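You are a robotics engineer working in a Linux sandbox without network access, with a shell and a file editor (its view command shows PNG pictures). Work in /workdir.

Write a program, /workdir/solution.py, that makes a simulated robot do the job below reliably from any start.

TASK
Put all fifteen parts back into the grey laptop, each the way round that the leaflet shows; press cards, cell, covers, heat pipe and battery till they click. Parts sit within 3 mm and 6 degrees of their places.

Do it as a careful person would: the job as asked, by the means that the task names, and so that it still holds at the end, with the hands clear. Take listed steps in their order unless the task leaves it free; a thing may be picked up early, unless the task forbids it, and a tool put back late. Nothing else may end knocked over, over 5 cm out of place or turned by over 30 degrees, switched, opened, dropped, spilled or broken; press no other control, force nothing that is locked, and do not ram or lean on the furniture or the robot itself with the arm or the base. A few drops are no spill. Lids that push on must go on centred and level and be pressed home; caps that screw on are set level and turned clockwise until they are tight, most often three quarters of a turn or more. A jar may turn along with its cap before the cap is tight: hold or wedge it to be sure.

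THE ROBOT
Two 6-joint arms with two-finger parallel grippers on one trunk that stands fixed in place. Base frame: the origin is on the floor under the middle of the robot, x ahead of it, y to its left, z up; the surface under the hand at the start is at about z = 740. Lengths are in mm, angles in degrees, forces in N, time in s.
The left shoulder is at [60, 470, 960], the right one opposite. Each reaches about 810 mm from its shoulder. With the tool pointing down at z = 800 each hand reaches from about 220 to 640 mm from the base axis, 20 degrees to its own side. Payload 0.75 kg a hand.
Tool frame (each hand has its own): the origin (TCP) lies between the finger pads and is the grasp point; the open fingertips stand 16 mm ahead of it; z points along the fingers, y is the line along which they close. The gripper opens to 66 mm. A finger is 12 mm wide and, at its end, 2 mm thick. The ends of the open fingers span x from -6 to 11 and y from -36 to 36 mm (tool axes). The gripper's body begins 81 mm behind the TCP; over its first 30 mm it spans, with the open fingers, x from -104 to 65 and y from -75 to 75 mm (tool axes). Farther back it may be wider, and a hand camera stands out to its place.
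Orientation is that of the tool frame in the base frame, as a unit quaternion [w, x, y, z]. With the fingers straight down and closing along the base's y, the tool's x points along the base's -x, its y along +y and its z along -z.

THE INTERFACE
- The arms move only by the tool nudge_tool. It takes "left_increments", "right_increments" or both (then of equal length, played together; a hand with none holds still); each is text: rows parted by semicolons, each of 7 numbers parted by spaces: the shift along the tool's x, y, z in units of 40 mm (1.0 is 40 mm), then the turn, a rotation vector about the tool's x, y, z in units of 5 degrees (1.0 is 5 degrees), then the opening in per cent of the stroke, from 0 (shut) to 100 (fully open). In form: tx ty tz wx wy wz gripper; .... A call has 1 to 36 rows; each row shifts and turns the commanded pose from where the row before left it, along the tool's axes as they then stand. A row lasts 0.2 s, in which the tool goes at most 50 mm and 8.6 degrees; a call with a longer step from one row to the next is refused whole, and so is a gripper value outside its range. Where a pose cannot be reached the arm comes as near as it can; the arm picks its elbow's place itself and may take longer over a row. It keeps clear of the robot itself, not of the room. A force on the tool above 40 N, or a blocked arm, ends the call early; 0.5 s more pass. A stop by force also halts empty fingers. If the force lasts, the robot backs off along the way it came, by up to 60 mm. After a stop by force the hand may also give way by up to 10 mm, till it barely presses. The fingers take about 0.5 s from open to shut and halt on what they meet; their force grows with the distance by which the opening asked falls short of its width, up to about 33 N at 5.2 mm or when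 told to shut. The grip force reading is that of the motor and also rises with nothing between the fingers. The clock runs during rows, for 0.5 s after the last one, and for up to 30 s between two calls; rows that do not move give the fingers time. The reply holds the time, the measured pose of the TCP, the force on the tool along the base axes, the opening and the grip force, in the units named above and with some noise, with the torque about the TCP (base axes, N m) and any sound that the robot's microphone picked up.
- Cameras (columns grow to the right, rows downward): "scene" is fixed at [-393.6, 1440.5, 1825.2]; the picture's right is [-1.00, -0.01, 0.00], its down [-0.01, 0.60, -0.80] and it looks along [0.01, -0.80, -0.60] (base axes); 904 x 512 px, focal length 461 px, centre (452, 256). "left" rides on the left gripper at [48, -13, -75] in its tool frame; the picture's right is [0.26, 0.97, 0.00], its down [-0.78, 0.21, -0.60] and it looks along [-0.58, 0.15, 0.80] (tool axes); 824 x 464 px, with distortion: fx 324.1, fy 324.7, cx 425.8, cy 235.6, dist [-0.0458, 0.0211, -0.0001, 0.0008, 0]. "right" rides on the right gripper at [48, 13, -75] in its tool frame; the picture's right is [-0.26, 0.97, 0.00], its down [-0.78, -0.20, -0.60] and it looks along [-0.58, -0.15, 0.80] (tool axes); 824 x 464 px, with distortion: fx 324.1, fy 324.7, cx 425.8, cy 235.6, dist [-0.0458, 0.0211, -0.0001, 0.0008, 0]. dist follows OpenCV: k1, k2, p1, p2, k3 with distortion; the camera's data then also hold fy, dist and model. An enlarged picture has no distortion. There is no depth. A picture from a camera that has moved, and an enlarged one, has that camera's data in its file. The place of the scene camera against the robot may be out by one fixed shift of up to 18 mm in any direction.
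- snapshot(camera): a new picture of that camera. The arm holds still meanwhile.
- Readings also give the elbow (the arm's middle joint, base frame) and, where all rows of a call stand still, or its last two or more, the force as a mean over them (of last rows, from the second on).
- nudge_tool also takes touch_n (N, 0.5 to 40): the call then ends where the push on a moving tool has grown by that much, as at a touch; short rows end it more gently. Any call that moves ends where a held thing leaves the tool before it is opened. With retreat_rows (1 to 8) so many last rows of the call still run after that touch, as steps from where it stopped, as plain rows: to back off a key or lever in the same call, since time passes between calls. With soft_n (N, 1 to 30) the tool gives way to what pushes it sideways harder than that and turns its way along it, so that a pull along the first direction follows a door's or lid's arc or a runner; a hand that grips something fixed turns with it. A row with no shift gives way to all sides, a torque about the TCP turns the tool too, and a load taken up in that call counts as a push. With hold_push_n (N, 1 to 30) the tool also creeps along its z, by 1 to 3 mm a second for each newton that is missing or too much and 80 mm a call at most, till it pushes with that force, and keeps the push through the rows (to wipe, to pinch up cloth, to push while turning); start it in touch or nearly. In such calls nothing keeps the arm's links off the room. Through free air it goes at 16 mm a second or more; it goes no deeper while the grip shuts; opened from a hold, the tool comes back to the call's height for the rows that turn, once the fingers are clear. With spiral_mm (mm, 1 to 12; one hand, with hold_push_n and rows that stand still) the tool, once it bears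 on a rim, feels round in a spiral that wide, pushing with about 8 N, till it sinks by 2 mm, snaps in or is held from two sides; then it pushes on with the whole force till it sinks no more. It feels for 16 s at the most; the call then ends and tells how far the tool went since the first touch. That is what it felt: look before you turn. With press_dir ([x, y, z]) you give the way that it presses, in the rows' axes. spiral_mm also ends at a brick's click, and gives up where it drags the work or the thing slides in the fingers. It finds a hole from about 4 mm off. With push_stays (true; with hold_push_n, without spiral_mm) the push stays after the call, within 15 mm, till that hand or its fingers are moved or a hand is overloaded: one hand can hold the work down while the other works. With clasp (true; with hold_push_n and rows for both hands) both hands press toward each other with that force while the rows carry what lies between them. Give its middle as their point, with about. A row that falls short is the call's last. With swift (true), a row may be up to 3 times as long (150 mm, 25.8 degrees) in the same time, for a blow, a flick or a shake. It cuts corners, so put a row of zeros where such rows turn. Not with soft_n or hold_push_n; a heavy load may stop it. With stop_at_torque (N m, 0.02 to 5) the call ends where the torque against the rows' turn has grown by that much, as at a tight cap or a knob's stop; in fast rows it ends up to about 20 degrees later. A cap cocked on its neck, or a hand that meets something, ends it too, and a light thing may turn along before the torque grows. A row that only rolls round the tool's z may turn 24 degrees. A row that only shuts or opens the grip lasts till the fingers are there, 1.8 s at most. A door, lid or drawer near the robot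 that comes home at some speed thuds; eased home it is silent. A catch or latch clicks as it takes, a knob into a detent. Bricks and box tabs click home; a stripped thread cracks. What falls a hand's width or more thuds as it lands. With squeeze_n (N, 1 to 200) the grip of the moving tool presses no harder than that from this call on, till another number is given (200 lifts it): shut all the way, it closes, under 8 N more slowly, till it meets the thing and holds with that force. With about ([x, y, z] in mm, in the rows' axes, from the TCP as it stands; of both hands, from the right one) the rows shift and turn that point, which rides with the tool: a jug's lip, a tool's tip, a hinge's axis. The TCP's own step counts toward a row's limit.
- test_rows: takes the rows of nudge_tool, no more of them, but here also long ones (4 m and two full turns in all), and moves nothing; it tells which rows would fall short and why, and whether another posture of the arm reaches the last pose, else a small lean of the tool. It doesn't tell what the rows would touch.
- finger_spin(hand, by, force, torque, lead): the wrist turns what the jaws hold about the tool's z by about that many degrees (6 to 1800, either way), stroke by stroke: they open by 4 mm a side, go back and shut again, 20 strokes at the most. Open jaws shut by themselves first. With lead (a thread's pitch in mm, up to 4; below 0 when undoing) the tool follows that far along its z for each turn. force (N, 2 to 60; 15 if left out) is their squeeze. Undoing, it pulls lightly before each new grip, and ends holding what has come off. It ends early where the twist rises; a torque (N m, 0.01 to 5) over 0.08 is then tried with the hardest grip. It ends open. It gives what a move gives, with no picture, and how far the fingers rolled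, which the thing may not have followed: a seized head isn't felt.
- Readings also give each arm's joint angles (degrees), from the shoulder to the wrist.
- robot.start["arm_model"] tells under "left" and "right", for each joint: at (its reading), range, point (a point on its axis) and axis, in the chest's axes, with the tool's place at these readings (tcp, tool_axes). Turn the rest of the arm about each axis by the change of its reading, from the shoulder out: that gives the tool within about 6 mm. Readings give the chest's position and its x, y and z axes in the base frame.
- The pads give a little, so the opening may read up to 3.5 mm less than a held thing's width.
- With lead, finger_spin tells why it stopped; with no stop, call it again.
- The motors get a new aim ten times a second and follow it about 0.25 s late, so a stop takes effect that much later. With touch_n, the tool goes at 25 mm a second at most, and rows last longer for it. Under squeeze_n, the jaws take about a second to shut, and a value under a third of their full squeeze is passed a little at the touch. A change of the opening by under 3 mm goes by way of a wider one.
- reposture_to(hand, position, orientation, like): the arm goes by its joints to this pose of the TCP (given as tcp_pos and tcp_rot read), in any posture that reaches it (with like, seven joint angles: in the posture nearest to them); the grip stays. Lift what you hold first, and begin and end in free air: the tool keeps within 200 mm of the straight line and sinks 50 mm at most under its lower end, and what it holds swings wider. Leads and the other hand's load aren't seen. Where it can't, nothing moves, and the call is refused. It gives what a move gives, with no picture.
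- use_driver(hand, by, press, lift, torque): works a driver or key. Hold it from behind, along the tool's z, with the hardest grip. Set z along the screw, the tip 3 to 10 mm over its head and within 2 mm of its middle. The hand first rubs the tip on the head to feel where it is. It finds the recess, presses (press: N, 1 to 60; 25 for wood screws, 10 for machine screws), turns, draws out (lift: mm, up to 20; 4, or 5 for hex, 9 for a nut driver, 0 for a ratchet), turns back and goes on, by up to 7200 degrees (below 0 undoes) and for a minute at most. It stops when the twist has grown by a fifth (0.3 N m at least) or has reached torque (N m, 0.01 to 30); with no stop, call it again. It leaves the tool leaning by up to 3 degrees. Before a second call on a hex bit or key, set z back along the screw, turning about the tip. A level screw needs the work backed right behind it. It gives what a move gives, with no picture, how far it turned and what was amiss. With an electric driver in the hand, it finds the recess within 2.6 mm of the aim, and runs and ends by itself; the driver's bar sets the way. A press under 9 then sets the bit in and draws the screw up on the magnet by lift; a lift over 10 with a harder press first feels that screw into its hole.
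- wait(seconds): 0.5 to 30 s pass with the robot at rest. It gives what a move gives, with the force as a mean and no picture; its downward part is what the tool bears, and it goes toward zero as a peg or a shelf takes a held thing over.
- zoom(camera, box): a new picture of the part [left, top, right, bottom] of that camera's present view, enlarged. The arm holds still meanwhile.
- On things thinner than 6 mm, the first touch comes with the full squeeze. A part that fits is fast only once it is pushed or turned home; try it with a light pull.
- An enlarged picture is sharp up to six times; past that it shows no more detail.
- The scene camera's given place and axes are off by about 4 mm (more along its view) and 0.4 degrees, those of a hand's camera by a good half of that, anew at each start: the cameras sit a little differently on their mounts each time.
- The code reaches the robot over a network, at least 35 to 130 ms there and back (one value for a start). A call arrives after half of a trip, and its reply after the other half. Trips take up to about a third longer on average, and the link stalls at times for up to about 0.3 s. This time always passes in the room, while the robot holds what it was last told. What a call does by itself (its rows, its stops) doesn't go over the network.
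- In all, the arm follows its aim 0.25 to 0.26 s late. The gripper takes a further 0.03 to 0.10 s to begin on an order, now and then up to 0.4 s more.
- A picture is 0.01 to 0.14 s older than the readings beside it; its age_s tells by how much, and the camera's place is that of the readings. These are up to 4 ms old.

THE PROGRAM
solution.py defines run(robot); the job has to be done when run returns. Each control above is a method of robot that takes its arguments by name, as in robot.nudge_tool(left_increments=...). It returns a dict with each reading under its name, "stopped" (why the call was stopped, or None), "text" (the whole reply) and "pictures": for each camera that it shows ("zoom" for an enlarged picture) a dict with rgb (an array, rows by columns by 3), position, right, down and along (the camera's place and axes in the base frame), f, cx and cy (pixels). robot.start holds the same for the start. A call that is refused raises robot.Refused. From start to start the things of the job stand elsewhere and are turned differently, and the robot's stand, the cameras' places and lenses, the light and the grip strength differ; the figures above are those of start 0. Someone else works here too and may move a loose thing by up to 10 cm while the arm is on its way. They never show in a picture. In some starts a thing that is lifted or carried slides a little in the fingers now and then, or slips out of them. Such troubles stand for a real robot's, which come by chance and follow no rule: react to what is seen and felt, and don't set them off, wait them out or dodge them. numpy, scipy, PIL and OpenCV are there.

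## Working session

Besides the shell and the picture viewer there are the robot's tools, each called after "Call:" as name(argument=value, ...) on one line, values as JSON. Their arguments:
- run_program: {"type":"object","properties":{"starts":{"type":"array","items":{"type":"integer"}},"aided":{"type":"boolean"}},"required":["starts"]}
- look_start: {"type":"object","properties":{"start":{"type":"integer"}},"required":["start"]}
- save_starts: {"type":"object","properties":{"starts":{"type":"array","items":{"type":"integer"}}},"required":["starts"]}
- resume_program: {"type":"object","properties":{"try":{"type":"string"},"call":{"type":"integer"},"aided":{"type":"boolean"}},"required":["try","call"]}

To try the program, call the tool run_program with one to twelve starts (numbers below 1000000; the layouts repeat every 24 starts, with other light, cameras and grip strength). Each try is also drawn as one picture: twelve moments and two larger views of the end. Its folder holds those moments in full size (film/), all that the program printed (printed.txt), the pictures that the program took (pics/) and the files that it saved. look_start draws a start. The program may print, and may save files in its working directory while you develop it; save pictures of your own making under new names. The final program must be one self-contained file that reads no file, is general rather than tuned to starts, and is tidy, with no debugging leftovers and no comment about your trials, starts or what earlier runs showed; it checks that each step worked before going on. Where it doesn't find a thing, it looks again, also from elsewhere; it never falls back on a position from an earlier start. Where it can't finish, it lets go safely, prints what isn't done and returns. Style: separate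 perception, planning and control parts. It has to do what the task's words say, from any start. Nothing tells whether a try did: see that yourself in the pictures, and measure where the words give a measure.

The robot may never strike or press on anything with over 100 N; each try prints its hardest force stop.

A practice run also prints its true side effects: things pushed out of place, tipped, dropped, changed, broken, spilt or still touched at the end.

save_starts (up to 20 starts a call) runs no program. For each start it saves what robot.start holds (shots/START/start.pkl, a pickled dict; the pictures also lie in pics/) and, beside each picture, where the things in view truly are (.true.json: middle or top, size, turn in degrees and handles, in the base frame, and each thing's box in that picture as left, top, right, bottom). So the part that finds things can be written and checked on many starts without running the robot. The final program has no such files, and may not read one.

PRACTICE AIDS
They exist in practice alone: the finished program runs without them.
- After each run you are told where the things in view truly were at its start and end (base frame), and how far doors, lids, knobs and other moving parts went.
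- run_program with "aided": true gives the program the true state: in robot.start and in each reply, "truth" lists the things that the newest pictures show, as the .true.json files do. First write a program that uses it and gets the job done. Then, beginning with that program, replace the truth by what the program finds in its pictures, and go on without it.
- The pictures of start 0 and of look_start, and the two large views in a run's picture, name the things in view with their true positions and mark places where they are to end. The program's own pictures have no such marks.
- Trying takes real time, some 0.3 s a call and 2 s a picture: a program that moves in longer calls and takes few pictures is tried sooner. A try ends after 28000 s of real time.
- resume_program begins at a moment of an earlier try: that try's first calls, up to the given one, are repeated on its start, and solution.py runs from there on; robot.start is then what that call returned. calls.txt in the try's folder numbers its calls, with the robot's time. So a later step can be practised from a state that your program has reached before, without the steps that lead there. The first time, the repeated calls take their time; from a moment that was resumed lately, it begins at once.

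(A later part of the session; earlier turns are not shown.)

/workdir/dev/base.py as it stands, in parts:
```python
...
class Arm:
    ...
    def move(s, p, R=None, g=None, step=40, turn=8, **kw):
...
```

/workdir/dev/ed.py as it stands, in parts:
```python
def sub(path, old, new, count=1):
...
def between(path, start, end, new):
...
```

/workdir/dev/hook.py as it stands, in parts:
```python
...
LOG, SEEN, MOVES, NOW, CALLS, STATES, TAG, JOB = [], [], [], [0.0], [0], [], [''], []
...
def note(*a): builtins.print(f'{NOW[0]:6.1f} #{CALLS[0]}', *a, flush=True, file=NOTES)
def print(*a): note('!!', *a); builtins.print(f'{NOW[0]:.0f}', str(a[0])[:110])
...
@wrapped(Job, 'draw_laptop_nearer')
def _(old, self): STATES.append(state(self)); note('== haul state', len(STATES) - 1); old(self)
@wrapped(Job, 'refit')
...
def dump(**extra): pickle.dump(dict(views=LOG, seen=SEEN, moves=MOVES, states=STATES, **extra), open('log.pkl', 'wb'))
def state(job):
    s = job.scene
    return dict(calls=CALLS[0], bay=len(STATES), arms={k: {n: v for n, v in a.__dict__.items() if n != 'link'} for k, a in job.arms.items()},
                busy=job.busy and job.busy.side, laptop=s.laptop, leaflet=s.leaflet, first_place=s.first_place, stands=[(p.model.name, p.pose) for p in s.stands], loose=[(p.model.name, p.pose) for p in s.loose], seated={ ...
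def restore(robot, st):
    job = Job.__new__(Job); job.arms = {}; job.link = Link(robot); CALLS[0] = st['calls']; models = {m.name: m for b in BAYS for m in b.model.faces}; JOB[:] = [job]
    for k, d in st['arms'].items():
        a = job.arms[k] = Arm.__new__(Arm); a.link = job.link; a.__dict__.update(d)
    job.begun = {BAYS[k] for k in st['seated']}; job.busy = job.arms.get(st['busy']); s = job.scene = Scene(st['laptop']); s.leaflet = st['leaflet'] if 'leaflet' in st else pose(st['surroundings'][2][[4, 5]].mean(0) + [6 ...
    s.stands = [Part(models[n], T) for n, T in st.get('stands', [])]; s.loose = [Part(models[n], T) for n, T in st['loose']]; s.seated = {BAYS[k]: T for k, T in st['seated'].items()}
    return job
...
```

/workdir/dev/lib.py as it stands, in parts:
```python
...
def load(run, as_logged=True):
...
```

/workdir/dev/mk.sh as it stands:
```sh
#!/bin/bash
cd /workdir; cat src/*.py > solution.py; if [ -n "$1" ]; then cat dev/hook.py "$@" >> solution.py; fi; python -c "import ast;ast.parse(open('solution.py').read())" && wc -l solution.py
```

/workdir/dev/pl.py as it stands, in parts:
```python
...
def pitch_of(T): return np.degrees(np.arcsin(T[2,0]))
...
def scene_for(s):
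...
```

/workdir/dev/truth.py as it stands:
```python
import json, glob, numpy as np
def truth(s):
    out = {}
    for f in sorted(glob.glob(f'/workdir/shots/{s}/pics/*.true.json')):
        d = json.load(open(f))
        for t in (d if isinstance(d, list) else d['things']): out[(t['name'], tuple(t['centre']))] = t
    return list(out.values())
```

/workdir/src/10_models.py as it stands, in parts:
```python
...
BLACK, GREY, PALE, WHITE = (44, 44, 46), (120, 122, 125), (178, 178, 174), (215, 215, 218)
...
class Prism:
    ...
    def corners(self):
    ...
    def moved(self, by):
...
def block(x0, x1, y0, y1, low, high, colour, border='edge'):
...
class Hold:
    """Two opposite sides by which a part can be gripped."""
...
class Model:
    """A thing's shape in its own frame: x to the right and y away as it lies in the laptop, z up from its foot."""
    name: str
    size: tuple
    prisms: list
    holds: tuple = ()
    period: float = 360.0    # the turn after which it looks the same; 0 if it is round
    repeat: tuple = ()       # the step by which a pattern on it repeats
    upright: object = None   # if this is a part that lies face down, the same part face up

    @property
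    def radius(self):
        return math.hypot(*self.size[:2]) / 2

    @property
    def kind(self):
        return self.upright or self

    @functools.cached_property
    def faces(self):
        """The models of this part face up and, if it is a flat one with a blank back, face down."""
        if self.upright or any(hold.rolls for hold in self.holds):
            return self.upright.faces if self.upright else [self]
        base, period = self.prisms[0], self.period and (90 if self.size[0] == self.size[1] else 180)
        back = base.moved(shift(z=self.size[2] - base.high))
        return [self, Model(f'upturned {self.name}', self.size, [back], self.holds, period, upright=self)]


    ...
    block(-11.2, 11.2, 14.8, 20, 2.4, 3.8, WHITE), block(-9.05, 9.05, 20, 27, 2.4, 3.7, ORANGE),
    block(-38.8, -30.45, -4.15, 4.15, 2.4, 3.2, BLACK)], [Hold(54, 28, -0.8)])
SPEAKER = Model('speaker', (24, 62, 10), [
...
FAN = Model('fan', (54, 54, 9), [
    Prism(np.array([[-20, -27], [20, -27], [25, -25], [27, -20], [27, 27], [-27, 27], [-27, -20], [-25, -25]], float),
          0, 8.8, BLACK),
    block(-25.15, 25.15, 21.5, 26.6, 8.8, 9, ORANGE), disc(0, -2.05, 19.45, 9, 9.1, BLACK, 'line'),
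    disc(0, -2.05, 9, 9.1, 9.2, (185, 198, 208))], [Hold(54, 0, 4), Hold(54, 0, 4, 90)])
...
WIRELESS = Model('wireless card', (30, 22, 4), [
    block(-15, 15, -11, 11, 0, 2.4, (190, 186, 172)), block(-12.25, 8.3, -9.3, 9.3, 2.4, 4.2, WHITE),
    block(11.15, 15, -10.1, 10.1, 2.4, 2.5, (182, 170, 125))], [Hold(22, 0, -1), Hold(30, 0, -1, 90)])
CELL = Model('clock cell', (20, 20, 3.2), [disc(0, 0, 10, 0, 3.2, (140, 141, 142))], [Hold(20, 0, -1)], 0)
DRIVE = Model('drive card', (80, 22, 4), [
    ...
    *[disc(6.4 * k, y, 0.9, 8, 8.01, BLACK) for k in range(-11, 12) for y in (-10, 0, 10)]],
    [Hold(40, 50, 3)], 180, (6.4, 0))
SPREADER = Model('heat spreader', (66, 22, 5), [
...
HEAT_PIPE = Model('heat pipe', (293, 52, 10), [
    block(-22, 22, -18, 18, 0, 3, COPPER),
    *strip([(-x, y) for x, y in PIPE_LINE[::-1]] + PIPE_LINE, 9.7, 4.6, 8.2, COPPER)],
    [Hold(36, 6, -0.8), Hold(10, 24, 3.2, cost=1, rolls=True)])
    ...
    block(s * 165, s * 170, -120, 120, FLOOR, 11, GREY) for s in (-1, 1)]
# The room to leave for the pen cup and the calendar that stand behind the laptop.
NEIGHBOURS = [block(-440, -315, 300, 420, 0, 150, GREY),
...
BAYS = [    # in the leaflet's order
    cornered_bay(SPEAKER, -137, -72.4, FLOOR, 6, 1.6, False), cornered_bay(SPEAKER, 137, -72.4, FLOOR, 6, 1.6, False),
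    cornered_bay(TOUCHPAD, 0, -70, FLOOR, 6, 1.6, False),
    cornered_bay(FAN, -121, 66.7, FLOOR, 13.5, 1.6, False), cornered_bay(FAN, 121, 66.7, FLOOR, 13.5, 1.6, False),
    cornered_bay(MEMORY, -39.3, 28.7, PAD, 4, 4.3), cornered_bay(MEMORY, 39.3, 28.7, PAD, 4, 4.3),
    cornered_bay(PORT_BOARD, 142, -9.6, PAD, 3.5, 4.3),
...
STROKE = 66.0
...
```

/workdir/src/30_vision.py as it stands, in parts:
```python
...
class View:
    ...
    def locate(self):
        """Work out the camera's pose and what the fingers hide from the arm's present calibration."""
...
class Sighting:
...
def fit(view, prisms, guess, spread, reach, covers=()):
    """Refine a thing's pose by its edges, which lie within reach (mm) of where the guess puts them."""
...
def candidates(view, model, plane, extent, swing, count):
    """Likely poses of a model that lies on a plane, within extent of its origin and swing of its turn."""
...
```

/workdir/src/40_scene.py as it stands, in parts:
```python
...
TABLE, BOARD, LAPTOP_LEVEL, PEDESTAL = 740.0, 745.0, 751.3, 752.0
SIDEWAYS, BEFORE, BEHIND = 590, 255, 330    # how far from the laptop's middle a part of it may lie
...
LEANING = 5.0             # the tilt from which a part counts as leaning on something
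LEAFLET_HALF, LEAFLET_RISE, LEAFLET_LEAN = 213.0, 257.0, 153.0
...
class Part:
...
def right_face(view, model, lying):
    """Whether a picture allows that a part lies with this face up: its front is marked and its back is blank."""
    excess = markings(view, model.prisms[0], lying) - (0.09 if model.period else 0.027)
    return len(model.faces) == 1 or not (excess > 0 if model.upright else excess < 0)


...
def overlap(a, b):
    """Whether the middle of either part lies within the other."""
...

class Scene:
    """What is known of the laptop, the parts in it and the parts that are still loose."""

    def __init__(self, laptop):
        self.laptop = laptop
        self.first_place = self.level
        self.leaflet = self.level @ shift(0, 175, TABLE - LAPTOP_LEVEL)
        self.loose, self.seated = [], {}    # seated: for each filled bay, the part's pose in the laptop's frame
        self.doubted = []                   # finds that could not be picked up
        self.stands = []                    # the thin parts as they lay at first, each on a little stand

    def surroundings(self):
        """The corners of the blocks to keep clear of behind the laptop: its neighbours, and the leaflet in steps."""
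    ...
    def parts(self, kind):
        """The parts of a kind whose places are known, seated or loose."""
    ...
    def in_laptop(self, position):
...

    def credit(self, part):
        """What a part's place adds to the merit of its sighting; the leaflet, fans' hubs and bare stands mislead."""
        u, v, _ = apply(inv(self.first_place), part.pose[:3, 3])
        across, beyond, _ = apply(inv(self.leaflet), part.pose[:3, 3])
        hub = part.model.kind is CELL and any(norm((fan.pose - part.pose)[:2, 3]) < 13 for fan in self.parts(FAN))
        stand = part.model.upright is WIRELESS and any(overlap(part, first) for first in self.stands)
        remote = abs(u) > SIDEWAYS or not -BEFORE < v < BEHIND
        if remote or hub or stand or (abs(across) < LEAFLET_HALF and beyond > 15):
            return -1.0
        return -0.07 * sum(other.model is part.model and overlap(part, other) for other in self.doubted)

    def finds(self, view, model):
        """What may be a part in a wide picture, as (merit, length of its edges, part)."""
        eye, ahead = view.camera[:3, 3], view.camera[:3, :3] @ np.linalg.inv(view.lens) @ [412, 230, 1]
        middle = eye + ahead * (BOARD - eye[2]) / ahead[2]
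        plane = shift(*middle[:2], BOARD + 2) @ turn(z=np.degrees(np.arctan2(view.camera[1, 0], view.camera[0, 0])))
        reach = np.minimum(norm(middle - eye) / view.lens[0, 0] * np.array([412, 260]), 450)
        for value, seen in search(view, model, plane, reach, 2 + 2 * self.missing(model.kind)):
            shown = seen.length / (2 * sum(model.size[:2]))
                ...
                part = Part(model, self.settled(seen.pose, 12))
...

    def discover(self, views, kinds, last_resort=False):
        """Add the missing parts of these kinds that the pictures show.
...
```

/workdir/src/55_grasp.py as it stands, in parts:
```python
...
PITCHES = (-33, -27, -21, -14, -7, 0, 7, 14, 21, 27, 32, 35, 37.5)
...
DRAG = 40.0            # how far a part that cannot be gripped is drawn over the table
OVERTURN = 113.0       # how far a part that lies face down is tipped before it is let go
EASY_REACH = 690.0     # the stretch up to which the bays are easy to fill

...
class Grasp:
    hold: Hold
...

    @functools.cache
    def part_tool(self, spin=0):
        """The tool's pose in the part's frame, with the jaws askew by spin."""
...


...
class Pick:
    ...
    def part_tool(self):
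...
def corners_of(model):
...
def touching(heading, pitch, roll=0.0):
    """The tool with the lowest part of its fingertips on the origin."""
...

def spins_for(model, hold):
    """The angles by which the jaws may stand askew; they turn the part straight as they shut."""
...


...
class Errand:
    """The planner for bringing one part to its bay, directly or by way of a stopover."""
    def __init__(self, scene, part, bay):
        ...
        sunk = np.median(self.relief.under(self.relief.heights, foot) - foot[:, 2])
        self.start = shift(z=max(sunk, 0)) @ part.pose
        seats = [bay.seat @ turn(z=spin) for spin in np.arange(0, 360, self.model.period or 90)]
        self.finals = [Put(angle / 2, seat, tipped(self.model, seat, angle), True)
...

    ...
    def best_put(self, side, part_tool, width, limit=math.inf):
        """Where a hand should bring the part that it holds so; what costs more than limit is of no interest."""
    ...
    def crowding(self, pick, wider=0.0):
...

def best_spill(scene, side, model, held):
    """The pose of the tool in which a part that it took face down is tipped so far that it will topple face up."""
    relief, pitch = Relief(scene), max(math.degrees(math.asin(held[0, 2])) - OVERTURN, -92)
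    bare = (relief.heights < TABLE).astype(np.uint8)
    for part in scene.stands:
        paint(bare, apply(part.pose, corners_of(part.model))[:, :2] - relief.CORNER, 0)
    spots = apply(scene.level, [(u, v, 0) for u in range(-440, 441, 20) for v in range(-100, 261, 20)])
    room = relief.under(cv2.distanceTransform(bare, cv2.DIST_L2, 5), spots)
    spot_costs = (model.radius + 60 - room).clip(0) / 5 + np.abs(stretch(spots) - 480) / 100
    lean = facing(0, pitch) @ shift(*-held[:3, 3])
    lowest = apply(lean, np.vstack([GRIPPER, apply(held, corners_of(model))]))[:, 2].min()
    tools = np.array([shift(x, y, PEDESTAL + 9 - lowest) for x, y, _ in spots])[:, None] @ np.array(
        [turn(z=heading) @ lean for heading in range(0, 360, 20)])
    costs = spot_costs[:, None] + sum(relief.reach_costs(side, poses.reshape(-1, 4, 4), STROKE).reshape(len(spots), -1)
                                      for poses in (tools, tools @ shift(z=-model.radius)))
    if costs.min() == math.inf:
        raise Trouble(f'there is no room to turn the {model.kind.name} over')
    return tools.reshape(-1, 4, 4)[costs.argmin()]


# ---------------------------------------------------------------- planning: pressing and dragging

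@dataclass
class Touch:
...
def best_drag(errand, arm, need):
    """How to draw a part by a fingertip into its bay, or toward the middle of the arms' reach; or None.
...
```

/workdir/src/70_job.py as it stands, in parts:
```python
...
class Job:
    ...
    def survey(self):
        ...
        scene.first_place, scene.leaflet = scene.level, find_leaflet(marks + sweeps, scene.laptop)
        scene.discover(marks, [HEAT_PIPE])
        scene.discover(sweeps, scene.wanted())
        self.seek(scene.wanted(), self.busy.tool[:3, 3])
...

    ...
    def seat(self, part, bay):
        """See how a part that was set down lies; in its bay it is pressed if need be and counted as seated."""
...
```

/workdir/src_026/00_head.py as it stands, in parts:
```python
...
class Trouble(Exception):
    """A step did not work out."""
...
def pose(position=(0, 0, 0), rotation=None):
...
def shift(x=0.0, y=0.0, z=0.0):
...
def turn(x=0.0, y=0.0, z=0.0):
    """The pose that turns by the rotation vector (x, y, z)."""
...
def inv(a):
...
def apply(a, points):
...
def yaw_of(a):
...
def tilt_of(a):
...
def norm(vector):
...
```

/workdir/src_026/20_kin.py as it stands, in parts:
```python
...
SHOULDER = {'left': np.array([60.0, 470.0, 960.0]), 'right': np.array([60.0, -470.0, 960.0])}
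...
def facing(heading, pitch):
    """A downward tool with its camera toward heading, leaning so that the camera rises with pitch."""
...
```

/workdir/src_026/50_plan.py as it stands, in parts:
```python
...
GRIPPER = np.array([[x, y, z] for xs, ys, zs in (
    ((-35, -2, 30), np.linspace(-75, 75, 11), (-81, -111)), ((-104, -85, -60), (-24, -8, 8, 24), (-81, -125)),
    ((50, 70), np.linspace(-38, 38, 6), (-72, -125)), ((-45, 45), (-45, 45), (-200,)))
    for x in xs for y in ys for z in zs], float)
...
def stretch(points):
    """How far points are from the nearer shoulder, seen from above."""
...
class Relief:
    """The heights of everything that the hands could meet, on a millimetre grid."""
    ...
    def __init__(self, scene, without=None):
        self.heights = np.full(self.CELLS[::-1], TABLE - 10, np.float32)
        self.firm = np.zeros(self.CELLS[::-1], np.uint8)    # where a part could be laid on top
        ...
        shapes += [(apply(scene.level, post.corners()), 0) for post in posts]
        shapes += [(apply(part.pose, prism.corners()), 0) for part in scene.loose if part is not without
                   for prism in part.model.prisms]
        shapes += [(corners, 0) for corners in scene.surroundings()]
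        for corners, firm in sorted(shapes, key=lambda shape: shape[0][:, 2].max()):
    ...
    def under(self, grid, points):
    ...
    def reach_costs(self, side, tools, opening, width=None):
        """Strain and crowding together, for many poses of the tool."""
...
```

View /tmp/a.png

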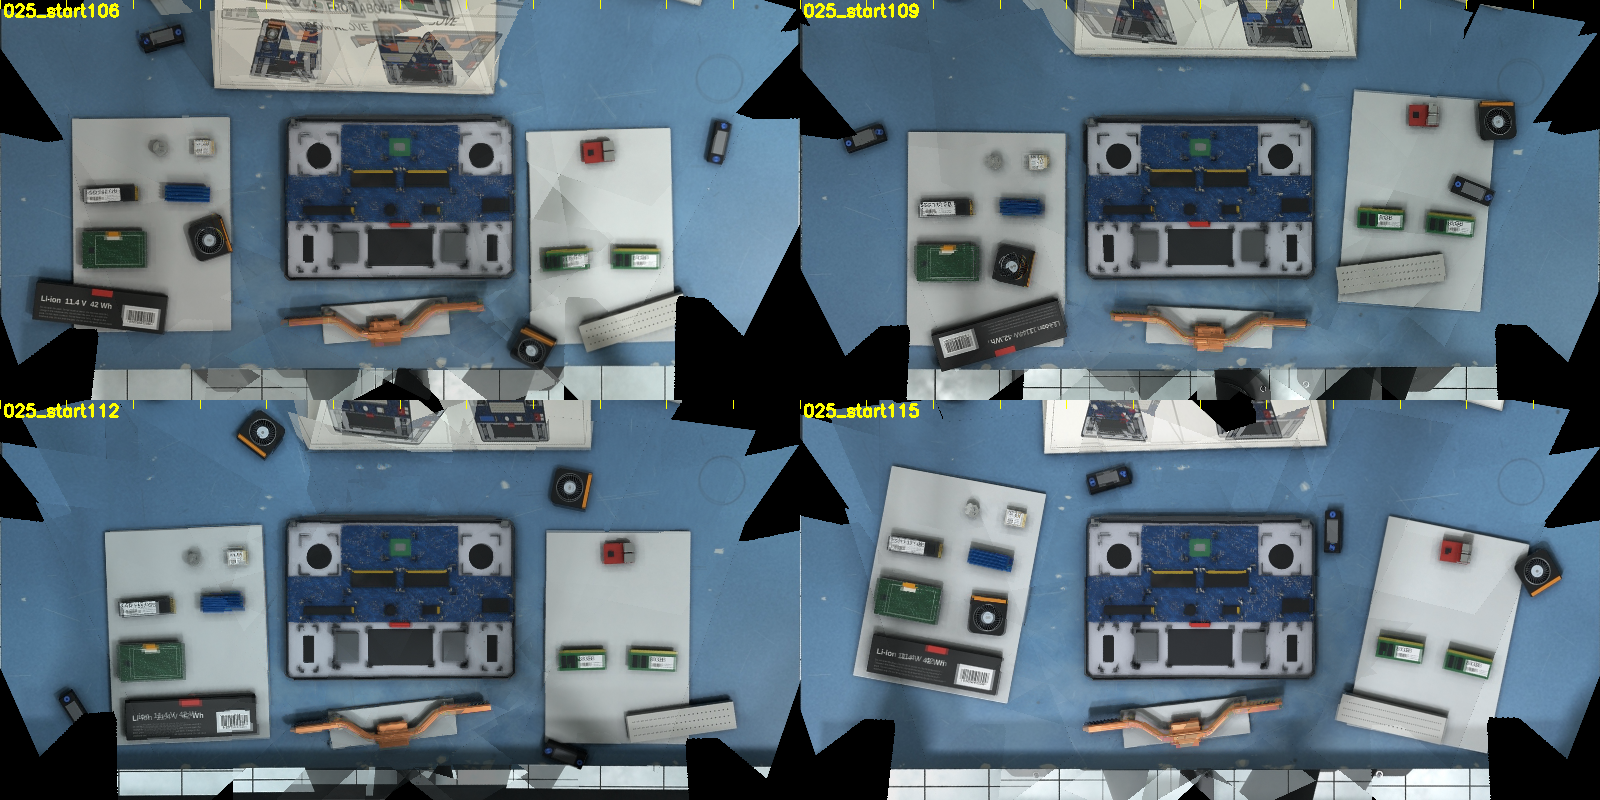

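```bash
cd /workdir && export OMP_NUM_THREADS=1 && cp -r src src_027 && cat > /tmp/t44.py <<'E'
exec(open('/workdir/dev/lib.py').read())
cv2.setNumThreads(1)
def board(w,d): return Model('board',(w,d,5),[block(-w/2,w/2,-d/2,d/2,0,5,PALE)],period=180)
B=[(board(236,320),(-340,-30)),(board(216,320),(340,-30))]
for d in sorted(glob.glob('/workdir/runs/02[45]_start*'))[int(sys.argv[1])::2]:
    run=os.path.basename(d); views,_,L=load(run); st=L['states'][0]
    ks=[k for k,l in enumerate(L['views']) if l['by'].startswith('overlook')][:15]
    V=[]
    for k in ks:
        v=views[k]; a=st['arms'][v.arm.side]; v.arm.offsets=a['offsets']; v.arm.mount=a['mount']; v.locate(); V.append(v)
    V=V[5:8]+V[12:15]
    lap=shift(*st['laptop'][:2,3],TABLE)@turn(z=yaw_of(st['laptop'])); out=[]
    t=time.time()
    for m,p in B:
        S=[fit(v,m.prisms,g,(8,8,2,.5,.5,3),12) for v in V for g in candidates(v,m,lap@shift(*p),(90,90),25,1)]
        S=sorted(S,key=lambda s:-s.support**2*s.length)[:2]
        out.append(' | '.join(f'{s.support:.2f} {s.length:.0f} {(inv(lap)@s.pose)[:3,3].round().astype(int)} {yaw_of(inv(lap)@s.pose):.1f}' for s in S))
    print(run[4:],f'{time.time()-t:.1f}s',' || '.join(out),flush=True)
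E
python /tmp/t44.py 0 > /tmp/o0 & python /tmp/t44.py 1 > /tmp/o1; wait; cat /tmp/o0 /tmp/o1 | sed 's/  */ /g'
```

```text
start100 2.7s 0.95 847 [-354 -64 -4] 2.5 | 0.94 624 [-353 -63 -3] 2.4 || 0.90 686 [360 19 1] 4.1 | 0.84 765 [360 19 0] 4.0
start102 2.5s 0.77 897 [-323 -48 -2] -0.4 | 0.85 590 [-323 -49 -1] -0.4 || 0.99 800 [363 -67 -3] 2.3 | 0.91 658 [362 -67 -3] 2.4
start104 1.9s 0.79 789 [-376 -17 -1] 2.4 | 0.86 608 [-376 -20 0] 2.4 || 0.90 834 [320 -48 -2] -0.9 | 0.88 619 [319 -49 -1] -1.0
start118 2.4s 0.85 710 [-326 -45 1] 0.0 | 1.00 435 [-324 -45 0] 0.1 || 1.00 723 [336 -55 1] 3.3 | 0.96 764 [335 -55 1] 3.2
start96 2.9s 0.92 679 [-348 -29 2] -1.0 | 0.84 778 [-348 -29 2] -1.0 || 0.86 775 [323 -34 3] 2.5 | 0.82 715 [325 -35 2] 2.7
start98 2.8s 0.86 894 [-356 -58 0] -1.2 | 1.00 546 [-356 -57 1] -1.3 || 0.94 760 [324 -35 2] 1.7 | 0.89 614 [324 -35 2] 1.6
start106 2.7s 0.85 771 [-373 -37 -1] 0.5 | 1.00 386 [-373 -37 0] 0.5 || 0.90 760 [301 -54 2] 1.3 | 0.84 766 [300 -53 3] 1.4
start108 2.5s 0.91 803 [-326 -43 -3] 0.1 | 0.75 720 [-326 -42 -2] 0.1 || 0.92 762 [356 28 -3] -4.0 | 0.95 678 [356 27 -3] -4.0
start110 2.2s 0.66 930 [-327 -8 -1] 0.1 | 0.89 489 [-326 -45 -3] 0.1 || 0.88 654 [348 -26 0] -3.0 | 0.77 752 [348 -26 0] -3.2
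start112 2.8s 1.00 810 [-320 -51 -1] 2.3 | 1.00 713 [-319 -53 -1] 2.3 || 0.96 747 [326 -55 -1] -0.4 | 0.91 729 [326 -56 -1] -0.4
start114 2.7s 0.92 835 [-330 -51 -1] -6.1 | 0.97 590 [-330 -53 0] -6.0 || 1.00 771 [334 -65 1] -1.1 | 0.96 813 [334 -65 0] -1.1
start116 2.6s 0.97 718 [-338 -26 -1] 13.0 | 0.93 623 [-338 -26 0] 13.0 || 0.85 828 [367 -28 0] -0.4 | 0.86 556 [367 -27 0] -0.4
start101 2.5s 0.95 719 [-331 -38 -2] -0.2 | 1.00 462 [-331 -38 -2] -0.3 || 0.97 834 [318 -10 -2] -4.3 | 0.89 604 [317 -10 -3] -4.6
start103 2.4s 0.90 778 [-341 -10 1] -5.2 | 0.82 656 [-342 -12 1] -5.2 || 0.90 792 [316 -47 0] 0.2 | 0.86 694 [315 -49 1] 0.0
start105 2.7s 1.00 807 [-321 -62 0] -0.8 | 1.00 736 [-321 -61 1] -0.7 || 0.93 859 [339 -2 -2] -8.2 | 0.84 685 [339 -3 -2] -8.4
start142 2.7s 0.86 729 [-325 -45 1] 0.2 | 1.00 437 [-325 -46 1] 0.0 || 1.00 744 [336 -53 1] 3.2 | 0.95 745 [336 -53 1] 3.2
start97 2.7s 0.77 812 [-327 -47 -2] 0.3 | 1.00 388 [-327 -49 -1] 0.0 || 0.90 779 [305 -38 0] -1.5 | 0.86 770 [304 -36 0] -1.6
start99 2.7s 0.92 648 [-326 -44 0] 0.0 | 0.81 776 [-326 -44 -1] 0.1 || 0.99 917 [295 -46 0] -0.1 | 1.00 579 [295 -47 0] -0.0
start107 2.7s 0.79 747 [-352 -17 -2] -14.8 | 0.94 418 [-353 -19 -1] -15.0 || 0.96 782 [314 -43 -1] -0.2 | 0.90 772 [316 -43 0] -0.0
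start109 2.7s 0.90 710 [-322 -59 -1] -0.6 | 0.78 703 [-321 -59 1] -0.6 || 0.90 815 [325 0 -2] -4.4 | 0.86 619 [325 0 -2] -4.5
start111 2.6s 0.89 768 [-326 -47 -2] 0.1 | 1.00 416 [-327 -48 -1] 0.1 || 0.89 801 [352 -27 1] 11.2 | 0.84 477 [352 -28 2] 11.3
start113 2.6s 0.93 859 [-315 -54 -1] -2.9 | 0.85 680 [-316 -54 -1] -3.0 || 0.91 868 [304 -27 -1] -2.6 | 0.82 663 [304 -28 -1] -2.5
start115 2.7s 1.00 794 [-376 23 -1] -10.5 | 1.00 699 [-377 24 0] -10.5 || 0.88 837 [356 -51 -1] -11.5 | 0.90 558 [356 -52 0] -11.5
start142 2.8s 1.00 434 [-325 -46 1] 0.1 | 0.72 719 [-325 -45 1] 0.2 || 1.00 742 [336 -53 1] 3.1 | 0.96 750 [335 -54 1] 3.2
```

```bash
cd /workdir && python - <<'E'
exec(open('/workdir/dev/ed.py').read())
m='src/10_models.py'
sub(m,"""    upright: object = None   # if this is a part that lies face down, the same part face up
""","""    back: tuple = ()         # the colour of its back, if it is not that of its first prism
    blank: float = 0.09      # the markings that its back stays under and its front passes
    upright: object = None   # if this is a part that lies face down, the same part face up
""")
sub(m,"""        back = base.moved(shift(z=self.size[2] - base.high))
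        return [self, Model(f'upturned {self.name}', self.size, [back], self.holds, period, upright=self)]
""","""        back = replace(base.moved(shift(z=self.size[2] - base.high)), colour=self.back or base.colour)
        return [self, replace(self, name=f'upturned {self.name}', prisms=[back], period=period, repeat=(), upright=self)]
""")
sub(m,"[Hold(54, 28, -0.8)])","[Hold(54, 28, -0.8)], back=(160, 160, 166))")
sub(m,"[Hold(20, 0, -1)], 0)","[Hold(20, 0, -1)], 0, blank=0.027)")
sub(m,"[Hold(40, 50, 3)], 180, (6.4, 0))","[Hold(40, 50, 3)], 180, (6.4, 0), blank=0.18)")
sub(m,"""# The room to leave for the pen cup""","""# The white boards on which the parts are laid out, to the left and to the right of the laptop.
BOARDS = [Model('board', (width, 320, 5), [block(-width / 2, width / 2, -160, 160, 0, 5, PALE)], period=180)
          for width in (236, 216)]
# The room to leave for the pen cup""")
s='src/40_scene.py'
sub(s,"lying) - (0.09 if model.period else 0.027)","lying) - model.blank")
sub(s,"""class Scene:
""","""def find_boards(views, world_laptop):
    \"\"\"The boards beside the laptop, as far as the pictures show them.\"\"\"
    for model, aside in zip(BOARDS, (-340, 340)):
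        around = world_laptop @ shift(aside, -30, TABLE - LAPTOP_LEVEL)
        sightings = [fit(view, model.prisms, guess, (8, 8, 2, 0.5, 0.5, 3), 12)
                     for view in views for guess in candidates(view, model, around, (90, 90), 25, 1)]
        best = max(sightings + [Sighting(around)], key=lambda sighting: sighting.support * sighting.length ** 0.25)
        if best.support > 0.7:
            yield Part(model, shift(*best.pose[:2, 3], TABLE) @ turn(z=yaw_of(best.pose)))


class Scene:
""")
sub(s,"""        self.stands = []                    # the thin parts as they lay at first, each on a little stand
""","""        self.stands = []                    # the thin parts as they lay at first, each on a little stand
        self.boards = []
""")
between(s,"    def credit(self, part):","    def finds(",'''    def decoy(self, part):
        """Whether a find is a thing that only looks like the part: a fan's hub, a bare stand or an empty bay."""
        hubs = [fan.pose for fan in self.parts(FAN) if part.model.kind is CELL]
        bays = [self.laptop @ bay.seat for bay in BAYS if bay.model is part.model.upright]
        return (any(norm((place - part.pose)[:2, 3]) < 13 for place in hubs + bays)
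                or any(overlap(part, first) for first in self.stands if part.model.upright is WIRELESS))

    def credit(self, part):
        """What a part's place adds to the merit of its sighting; what is off the table or in the leaflet is none."""
        u, v, _ = apply(inv(self.first_place), part.pose[:3, 3])
        across, beyond, _ = apply(inv(self.leaflet), part.pose[:3, 3])
        remote = abs(u) > SIDEWAYS or not -BEFORE < v < BEHIND
        if remote or self.decoy(part) or (abs(across) < LEAFLET_HALF and beyond > 15):
            return -1.0
        return -0.07 * sum(other.model is part.model and overlap(part, other) for other in self.doubted)

''')
p='src/50_plan.py'
sub(p,"np.full(self.CELLS[::-1], TABLE - 10, np.float32)","np.full(self.CELLS[::-1], TABLE, np.float32)")
sub(p,"""for part in scene.loose if part is not without
                   for prism in part.model.prisms]
""","""for part in scene.loose + scene.boards
                   if part is not without for prism in part.model.prisms]
        shapes += [(apply(first.pose, first.model.prisms[0].corners() * [0.7, 0.7, 0]), 0) for first in scene.stands
                   if not (without and overlap(first, without))]
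""")
g='src/55_grasp.py'
sub(g,"""OVERTURN = 113.0       # how far a part that lies face down is tipped before it is let go
""","""OVERTURN = 106.0       # how far a part that lies face down is tipped before it is let go
HANG = 42.0            # how much of it must then hang below the fingertips to reach the table
""")
between(g,"@functools.cache\ndef grasps_of","def spins_for",'''def slanting_grasps(model):
    """The ways to hold a part that is to be turned over: aslant and near one end."""
    for hold, flip, pitch in itertools.product(model.holds, (0, 180), PITCHES[-6:]):
        half = model.size[hold.heading != 0] / 2
        for offset in np.unique(np.clip([0, HANG - half], 0, half - 7 if model.period else 0)):
            yield Grasp(hold, shift(z=hold.height) @ turn(z=hold.heading + flip) @ shift(x=-offset), touching(0, pitch),
                        hold.cost + ((pitch - 37) / 8) ** 2 + max(HANG - half - offset, 0) / 6)


@functools.cache
def grasps_of(model):
    """The ways to hold a part; a thick one can also be held near its top."""
    if model.upright:
        return list(slanting_grasps(model))
    return [Grasp(hold, shift(*hold.middle, hold.height + higher) @ turn(z=hold.heading) @ shift(x=offset),
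                  touching(flip, pitch),
                  hold.cost + ((pitch - 16) / 22) ** 2 + 3 * abs(offset) / model.radius + 2 * higher)
            for hold in model.holds for flip in (0, 180) for pitch in PITCHES
            for offset in np.unique(np.linspace(-hold.span, hold.span, 5))
            for higher in ((0, 2) if hold.height > 0 else (0,))]


''')
sub(g,"""        self.start = shift(z=max(sunk, 0)) @ part.pose
""","""        grounded = not (self.cradled or tilt_of(part.pose) > LEANING or scene.in_laptop(part.pose[:3, 3]))
        self.start = shift(z=sunk if grounded else max(sunk, 0)) @ part.pose
""")
between(g,"def best_spill","\n\n# ---------------------------------------------------------------- planning: pressing",'''def best_spill(scene, side, model, held):
    """The pose of the tool in which a part that it took face down stands on a bare spot, tipped so as to topple."""
    relief, pitch = Relief(scene), max(math.degrees(math.asin(held[0, 2])) - OVERTURN, -92)
    bare = (relief.near == relief.heights) & (relief.heights <= BOARD)
    spots = apply(scene.level, [(u, v, 0) for u in range(-440, 441, 20) for v in range(-100, 261, 20)])
    room = relief.under(cv2.distanceTransform(bare.astype(np.uint8), cv2.DIST_L2, 5), spots)
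    spot_costs = (model.radius + 45 - room).clip(0) / 5 + np.abs(stretch(spots) - 480) / 100
    lean = shift(x=-0.7 * model.radius) @ facing(0, pitch) @ shift(*-held[:3, 3])
    spots[:, 2] = np.maximum(PEDESTAL + 4 - apply(lean, GRIPPER)[:, 2].min(),
                             relief.under(relief.heights, spots) + 5 - apply(lean @ held, corners_of(model))[:, 2].min())
    tools = np.array([shift(*spot) for spot in spots])[:, None] @ np.array(
        [turn(z=heading) @ lean for heading in range(0, 360, 20)])
    costs = spot_costs[:, None] + sum(relief.reach_costs(side, poses.reshape(-1, 4, 4), STROKE).reshape(len(spots), -1)
                                      for poses in (tools, tools @ shift(z=-model.radius)))
    if costs.min() == math.inf:
        raise Trouble(f'there is no room to turn the {model.kind.name} over')
    return tools.reshape(-1, 4, 4)[costs.argmin()]
''')
j='src/70_job.py'
sub(j,"""        scene.discover(marks, [HEAT_PIPE])
""","""        scene.boards = list(find_boards(sweeps, scene.level))
        scene.discover(marks, [HEAT_PIPE])
""")
h='dev/hook.py'
sub(h,"stands=[(p.model.name, p.pose) for p in s.stands],","stands=[(p.model.name, p.pose) for p in s.stands], boards=[(BOARDS.index(p.model), p.pose) for p in s.boards],")
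sub(h,"    s.stands = [Part(models[n], T) for n, T in st.get('stands', [])];","    s.boards = [Part(BOARDS[n], T) for n, T in st.get('boards', [])]; s.stands = [Part(models[n], T) for n, T in st.get('stands', [])];")
sub(h,"def _(old, self): STATES.append(state(self)); note('== haul state', len(STATES) - 1); old(self)","def _(old, self): STATES.append(state(self)); note('== haul state', len(STATES) - 1, 'boards', [(inv(self.scene.level) @ p.pose)[:2, 3].round() for p in self.scene.boards]); old(self)")
E
dev/mk.sh; python dev/lint.py; cat /tmp/t2.py /tmp/t40.py dev/pl.py
```

```text
2083 solution.py
unused local low strip
unused local high strip
unused local colour strip
unused local out strip
unused local x corner_guides
unused local y corner_guides
unused local half_x corner_guides
unused local half_y corner_guides
unused local length corner_guides
unused local top corner_guides
unused local gap finger_pieces
unused local offsets misses
unused local laptop misses
unused local guess identify
unused local self surroundings
unused local kind parts
unused local self wanted
unused local point jacobian
unused local tool jacobian
unused local points stretch
unused local side spaced
unused local without __init__
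unused local seats __init__
unused local spins stopovers
unused local half_turn stopovers
unused local lyings stopovers
unused local need best_drag
unused local move hindrance
unused local others best_haul
unused local clear best_haul
unused local back best_haul
unused local percent send
unused local force stroke
unused local lead stroke
unused local upper beneath
unused local self back_off
unused local self measure
unused local self let_go
unused {'BLUE', 'run'}
unknown attrs set()
long lines []
exec(open('/workdir/dev/lib.py').read())
def scene_of(st):
    models = {m.name: m for b in BAYS for m in b.model.faces}
    s = Scene(st['laptop']); s.leaflet = st['leaflet']; s.first_place = st['first_place']
    s.loose = [Part(models[n], T) for n, T in st['loose']]; s.seated = {BAYS[k]: T for k, T in st['seated'].items()}; return s
if __name__ == '__main__':
    L = pickle.load(open('/workdir/runs/020_start76/log.pkl', 'rb'))
    s = scene_of(L['states'][8]); p = [p for p in s.loose if p.model is PORT_BOARD][0]; print(p.pose[:3, 3], yaw_of(p.pose), s.level[:3, 3])
    E = Errand(s, p, BAYS[7])
    picks = [pick for side in SHOULDER for hold in E.model.holds for spin in spins_for(E.model, hold) for pick in E.picks(side, hold, spin)]
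    for k in sorted(picks, key=lambda k: k.cost)[:12]:
        T = E.start @ k.part_tool
        print(k.side, round(k.cost, 1), k.grasp.hold.width, k.spin, apply(k.grasp.part_tool(), TIP), inverse(k.side, T), E.best_put(k.side, k.grasp.part_tool(), k.grasp.hold.width).cost)
    print(len(E.finishes), len(E.stopovers)); print(sorted({(int(u.lying[0,3]), int(u.lying[1,3])) for u in E.stopovers}))
__name__='x'; exec(open('/tmp/t2.py').read())
for run,k,kind,p,yaw in [('026_start49',3,FAN,(657,170,742),20),('026_start50',8,PORT_BOARD,(576,-276,742),50),('026_start61',11,DRIVE,(563,465,747),10),('026_start63',12,SHIELD,(610,-118,745),10),('026_start52',10,CELL,(557,74,753),0),('026_start48',15,BATTERY,(400,330,745),30)]:
    L=pickle.load(open(f'/workdir/runs/{run}/log.pkl','rb')); sc=scene_of(L['states'][0]); stands=[q for q in sc.loose if q.model.holds[0].height<=0]
    sc=scene_of(L['states'][k]); sc.stands=stands; sc.loose=[q for q in sc.loose if q.model is not kind]; part=Part(kind.faces[1],shift(*p)@turn(z=yaw)); sc.loose.append(part)
    bay=[b for b in BAYS if b.model is kind][-1]; t=time.time(); E=Errand(sc,part,bay); pick=E.best_pick([]); bad=E.badly_placed(pick,14); t1=time.time(); sc.loose.remove(part)
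    if not pick.side: print(run,'no pick',bad); continue
    held=inv(pick.grasp.part_tool()); T=best_spill(sc,pick.side,part.model,held); q=inverse(pick.side,T)
    q0=inverse(pick.side,shift(z=22)@E.start@pick.part_tool); load_=np.vstack([*finger_pieces(0,[FINGERTIP]),apply(held,corners_of(part.model))])
    path=route(pick.side,q0,inverse(pick.side,shift(z=20)@T),Relief(sc),load_,30.)
    print(run,kind.name,pick.side,f'cost {pick.cost:.1f} bad {bad} pitch {np.degrees(np.arcsin(held[0,2])):.0f} | spill',(T@held)[:3,3].round(),f'tilt {tilt_of(T@held):.0f}',q.round(),'from',q0.round(),len(path),f'{t1-t:.1f}s {time.time()-t1:.1f}s', 'min j5',np.array(path)[:,4].min().round())
"pl.py layouts...: the planner alone, from the true places"
exec(open('/workdir/dev/lib.py').read())
from multiprocessing import Pool
cv2.setNumThreads(1)
laps=pickle.load(open('/workdir/dev/laps.pkl','rb'))
LEAF={0:(30,178),16:(81,229),4:(-90,232),18:(-35,185),2:(-85,215),13:(25,220),14:(45,175),22:(-10,220),23:(-25,225),3:(20,230),5:(-15,180),6:(40,205),8:(85,190),1:(65,168),11:(70,230),20:(40,180)}
def pitch_of(T): return np.degrees(np.arcsin(T[2,0]))
class A: side='left'; tool=shift(400,300,900)@facing(180,0)
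def scene_for(s):
    L=shift(round((laps[s][0,3]-497)/50)*50+497,round((laps[s][1,3]-30)/50)*50+30,LAPTOP_LEVEL)@turn(z=-90)
    sc=Scene(L); sc.leaflet=L@shift(*LEAF.get(s,(0,200)),-11); sc.loose=[Part(m,T) for m,T,t in true_parts(s)]; sc.stands=[replace(p) for p in sc.loose if p.model.holds[0].height<=0]; return sc
def plan(sc, p, b):
    L=sc.level; w=(b.model.name.split()[-1][:4] if 'heat' in b.model.name else b.model.name[:4])+' '
    for leg in range(6):
        E=Errand(sc,p,b); k=E.best_pick([])
        t=best_drag(E,A,k.cost) if E.badly_placed(k,14+3*leg) else None
        if k.side is None or t:
            if t is None: return w.upper()+'XX'+('' if E.finishes else 'bay')+str(p.pose[:2,3].astype(int))
            w+=f'DRAG{t.side[0]}{p.pose[:2,3].astype(int)}'; p.pose=t.move@p.pose; continue
        put=E.best_put(k.side,k.grasp.part_tool(),k.grasp.hold.width)
        w+=f'{k.side[0]}{pitch_of(k.grasp.part_tool()):.0f}'+(f'w{k.grasp.hold.width}' if k.grasp.hold is not p.model.holds[0] else '')+(f's{k.spin}' if k.spin and p.model.period else '')+(f'/T{tilt_of(put.standing):.0f}' if tilt_of(put.standing)>1 else '')+(f'({k.cost:.0f})' if k.cost>8 else '')
        p.pose=L@put.lying
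        if put.final:
            t=best_touch(Errand(sc,p,b),A) if b.clicks else None
            return w+(f' P{t.cost:.0f}' if t and t.cost>10 else '')
        w+='>%.0f,%.0f,%.0f>'%(*put.lying[:2,3],yaw_of(put.lying))
    return w.upper()+'LOOP'
def work(s):
    sc=scene_for(s); line=[]; t0=time.time(); h=best_haul(sc); head=f'{s} {sc.level[:2,3].astype(int)}'
    if h and not os.environ.get('NOHAUL'): head+=f' haul {h.side[0]} {h.move[:2,3]} at {apply(h.part_tool,TIP).round()} pitch {pitch_of(h.part_tool):.0f} cost {h.cost:.1f}'; sc.laptop=h.move@sc.laptop
    for b in BAYS:
        ps=[p for p in sc.loose if p.model is b.model]
        if not ps: line.append(b.model.name[:4]+' ?'); continue
        side=np.sign(-b.seat[0,3]); p=max(ps,key=lambda p:side*p.pose[1,3])
        line.append(plan(sc,p,b)); sc.loose.remove(p); sc.seated[b]=b.seat
    return head+'\n   '+' | '.join(w for w in line if len(w)>8)+' %.0fs'%(time.time()-t0)
if __name__=='__main__':
    with Pool(2) as pool:
        for r in pool.imap(work,map(int,sys.argv[1:])): print(r,flush=True)
```

```bash
cd /workdir && export OMP_NUM_THREADS=1 && cat > /tmp/t45.py <<'E'
exec(open('/workdir/dev/lib.py').read())
out={}
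for d in sorted(glob.glob('/workdir/runs/02[457]_start*')):
    run=os.path.basename(d); s=int(run[9:])%24
    if s in out: continue
    views,_,L=load(run); st=L['states'][0]
    ks=[k for k,l in enumerate(L['views']) if l['by'].startswith('overlook')][:15]
    V=[]
    for k in ks[5:8]+ks[12:15]:
        v=views[k]; a=st['arms'][v.arm.side]; v.arm.offsets=a['offsets']; v.arm.mount=a['mount']; v.locate(); V.append(v)
    lap=Scene(st['laptop']).level
    out[s]=[(BOARDS.index(p.model),p.pose) for p in find_boards(V,lap)]
    if len(out[s])!=2: print('only',run,out[s])
pickle.dump(out,open('/workdir/dev/boards.pkl','wb')); print(sorted(out))
E
python /tmp/t45.py; sed -i "s/if p.model.holds\[0\].height<=0\]; return sc/if p.model.holds[0].height<=0]; sc.boards=[Part(BOARDS[n],T) for n,T in pickle.load(open('\/workdir\/dev\/boards.pkl','rb'))[s]]; return sc/" dev/pl.py; time python dev/pl.py $(seq 0 23) > /tmp/pl_new5.txt; diff <(sed 's/ [0-9]*s$//' /tmp/pl_new4.txt) <(sed 's/ [0-9]*s$//' /tmp/pl_new5.txt) | cut -c1-330 | head -70
```

```text
[0, 1, 2, 3, 4, 5, 6, 7, 8, 9, 10, 11, 12, 13, 14, 15, 16, 17, 18, 19, 20, 21, 22, 23]
8c8
<    spea r32w62 | fan l32w54s-12 | fan r14/T15(10) | wire l35/T5 | pipe r38w10/T5
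---
>    spea r32w62 | fan l32w54s-12 | fan r7w54/T10(11) | wire l35/T5 | pipe r38w10/T5
16c16
<    memo r35/T5 | shie r32>40,5,-15>l14
---
>    fan l14w54 | memo r35/T5
22c22
<    spea l35w62 | fan l14w54 | fan r-7w54/T10 | memo r14(11)>80,-70,0>l27 | pipe l32w10/T5
---
>    spea l35w62 | fan l14w54 | fan r-14w54/T5 | memo r14(11)>80,-70,0>l27 | pipe l32w10/T5
28c28
<    spea l21s12 | fan DRAGr[ 662 -313]r38/T30(21) | memo r35(12)>80,-70,0>l14 | memo r35(12)>80,-70,0>l14 | port r38s-24
---
>    spea l21s12 | fan DRAGr[ 662 -313]r35/T30(21) | memo r35(12)>80,-70,0>l14 | memo r35(12)>80,-70,0>l14 | port r38s-24
30c30
<    fan l38/T5 | fan r21w54 | memo r35/T5 | cloc l32/T5 | pipe r32w10/T10(8)
---
>    fan l35/T5 | fan r21w54 | memo r35/T5 | cloc l32/T5 | pipe r32w10/T10(8)
34c34
<    spea r35w62 | fan l27w54/T15(12) | pipe r38w10
---
>    spea r35w62 | fan l27w54/T15(11) | pipe r38w10
36c36
<    fan l35w54 | wire l14w30(11)>-80,-70,-15>r14 | pipe r27w10
---
>    fan l35w54 | fan r14w54 | wire l14w30(11)>-80,-70,-15>r14 | pipe r27w10
38c38
<    fan DRAGr[ 713 -190]DRAGr[ 675 -203]r14w54/T25(15) | memo r14(11)>80,-70,0>l14
---
>    fan l21w54 | fan DRAGr[ 713 -190]DRAGr[ 675 -203]r14w54/T25(15) | memo r14(11)>80,-70,0>l14
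44c44
<    fan DRAGr[ 691 -272]DRAGr[ 653 -285]r7s12/T20(15) | memo r14(11)>80,-70,0>l14 | memo r38/T5 | shie r27>0,-70,0>l21
---
>    fan DRAGr[ 691 -272]DRAGr[ 653 -285]r7w54/T35(19) | memo r14(11)>80,-70,0>l14 | memo r38/T5 | shie r27>0,-70,0>l21
real	5m38.949s
user	10m42.315s
sys	0m11.366s
```

```bash
cd /workdir && export OMP_NUM_THREADS=1 && cat > /tmp/t46.py <<'E'
exec(open('/workdir/dev/pl.py').read().split("if __name__")[0])
sc=scene_for(21)
for b in BAYS[:4]:
    ps=[p for p in sc.loose if p.model is b.model]; side=np.sign(-b.seat[0,3]); p=max(ps,key=lambda p:side*p.pose[1,3]); sc.loose.remove(p); sc.seated[b]=b.seat
p=[p for p in sc.loose if p.model is FAN][0]; print(p.pose[:3,3],yaw_of(p.pose),[(b.pose[:3,3],yaw_of(b.pose)) for b in sc.boards],[(s.model.name,s.pose[:3,3]) for s in sc.stands if s.pose[1,3]<0])
for leg in range(3):
    E=Errand(sc,p,BAYS[4]); print('start',E.start[:3,3])
    picks = [pick for side in SHOULDER for hold in E.model.holds for spin in spins_for(E.model, hold) for pick in E.picks(side, hold, spin)]
    for k in sorted(picks,key=lambda k:k.cost+E.best_put(k.side,k.grasp.part_tool(),54).cost)[:4]:
        put=E.best_put(k.side,k.grasp.part_tool(),54); print('  ',k.side,round(k.cost,1),k.grasp.hold.heading,k.spin,round(pitch_of(k.part_tool)),'crowd',E.crowding(k).round(1),'put',round(put.cost,1),round(tilt_of(put.standing)))
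    t=best_drag(E,A,100); p.pose=t.move@p.pose
E
python /tmp/t46.py; grep -h "PICK fan\|STROKE" runs/027_start69/notes.txt runs/02[01]_start93/notes.txt | cut -c1-150
```

```text
[ 691.  -272.   739.5] 84.0 [(array([483.91, 440.08, 740.  ]), np.float64(-74.75507497270344)), (array([ 453.4, -237.1,  740. ]), np.float64(-90.38814718718842))] [('memory module', array([ 418., -183.,  752.])), ('memory module', array([ 418., -287.,  752.])), ('port board', array([ 575., -235.,  752.]))]
start [ 691. -272.  740.]
   right 5.4 90 0 -33 crowd 0.0 put inf 0
   right 9.4 90 0 -33 crowd 0.0 put inf 0
   right 4.6 90 0 -27 crowd 0.0 put inf 0
   right 8.6 90 0 -27 crowd 0.0 put inf 0
start [ 653.41 -285.68  740.  ]
   right 10.9 90 12 7 crowd 0.0 put 18.2 35
   right 5.0 0.0 -12 37 crowd 1.2 put 30.3 0
   right 8.3 0.0 -12 37 crowd 0.5 put 29.9 0
   right 10.3 0.0 -12 14 crowd 0.0 put inf 0
start [ 646.47 -325.07  740.  ]
   right 0.7 90 0 7 crowd 0.0 put 18.2 35
   right 1.8 90 0 -7 crowd 0.0 put 18.1 35
   right 3.2 90 -12 7 crowd 0.0 put 18.2 35
   right 3.8 90 12 7 crowd 0.0 put 18.2 35
 246.6 #125 PICK fan [471. 392. 749.] left cost 0.0 pitch 14 spin 0 width 54 at [2. 0. 5.]
 308.9 #157   STROKE right [-37.59 -13.68   0.  ] went [-39.93 -13.53  -0.15  -0.39   0.76   0.41] [21.1, 7.1, -4.0]
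 310.5 #158 PICK fan [ 654. -287.  744.] right cost 27.8 pitch -14 spin 0 width 54 at [-0. -2.  7.]
 324.3 #166   STROKE right [-37.59 -13.68   0.  ] went [-37.24 -15.85  -0.31  -0.73   0.03   0.75] [24.5, 7.4, -4.7]
 325.9 #167 PICK fan [ 615. -300.  744.] right cost 14.0 pitch -7 spin 0 width 54 at [-1.  0.  5.]
 348.9 #185 PICK fan [ 635. -264.  744.] right cost 20.4 pitch -7 spin 0 width 54 at [-0. -1.  5.]
 447.5 #235   STROKE right [-30.64  25.71   0.  ] went [-31.74  24.14  -0.36  -0.68  -0.02   0.74] [11.1, 4.7, -9.0]
 465.7 #245   STROKE right [-6.95 39.39  0.  ] went [-10.36  41.33  -3.81  -1.31   0.61   0.89] [-7.6, -10.0, 9.5]
1346.9 #739   STROKE left [-40.   0.   0.] went [-44.92   0.04  -5.74   0.42   1.16  -0.7 ] [19.7, 0.9, -7.2]
 178.2 #103 PICK fan [475. 391. 746.] left cost 0.0 pitch 14 spin 0 width 54 at [2. 0. 5.]
 229.2 #132   STROKE right [-37.59 -13.68   0.  ] went [-41.44 -14.48  -1.39  -0.52   0.67   0.45] [21.1, 5.4, -5.1]
 230.7 #133 PICK fan [ 655. -288.  744.] right cost 23.4 pitch -14 spin 0 width 54 at [-0. -2.  5.]
 242.7 #140   STROKE right [-37.59 -13.68   0.  ] went [-39.74 -13.78   0.16  -0.49   0.55   0.58] [18.6, 6.2, -4.1]
 244.3 #141 PICK fan [ 614. -302.  744.] right cost 13.2 pitch -7 spin 0 width 54 at [-1.  0.  5.]
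 248.0 #143 PICK fan [ 635. -294.  743.] right cost 18.6 pitch -7 spin 0 width 54 at [-0. -1.  5.]
 283.0 #169 PICK fan [562. -45. 752.] right cost 4.4 pitch 38 spin 0 width 54 at [0. 4. 7.]
```

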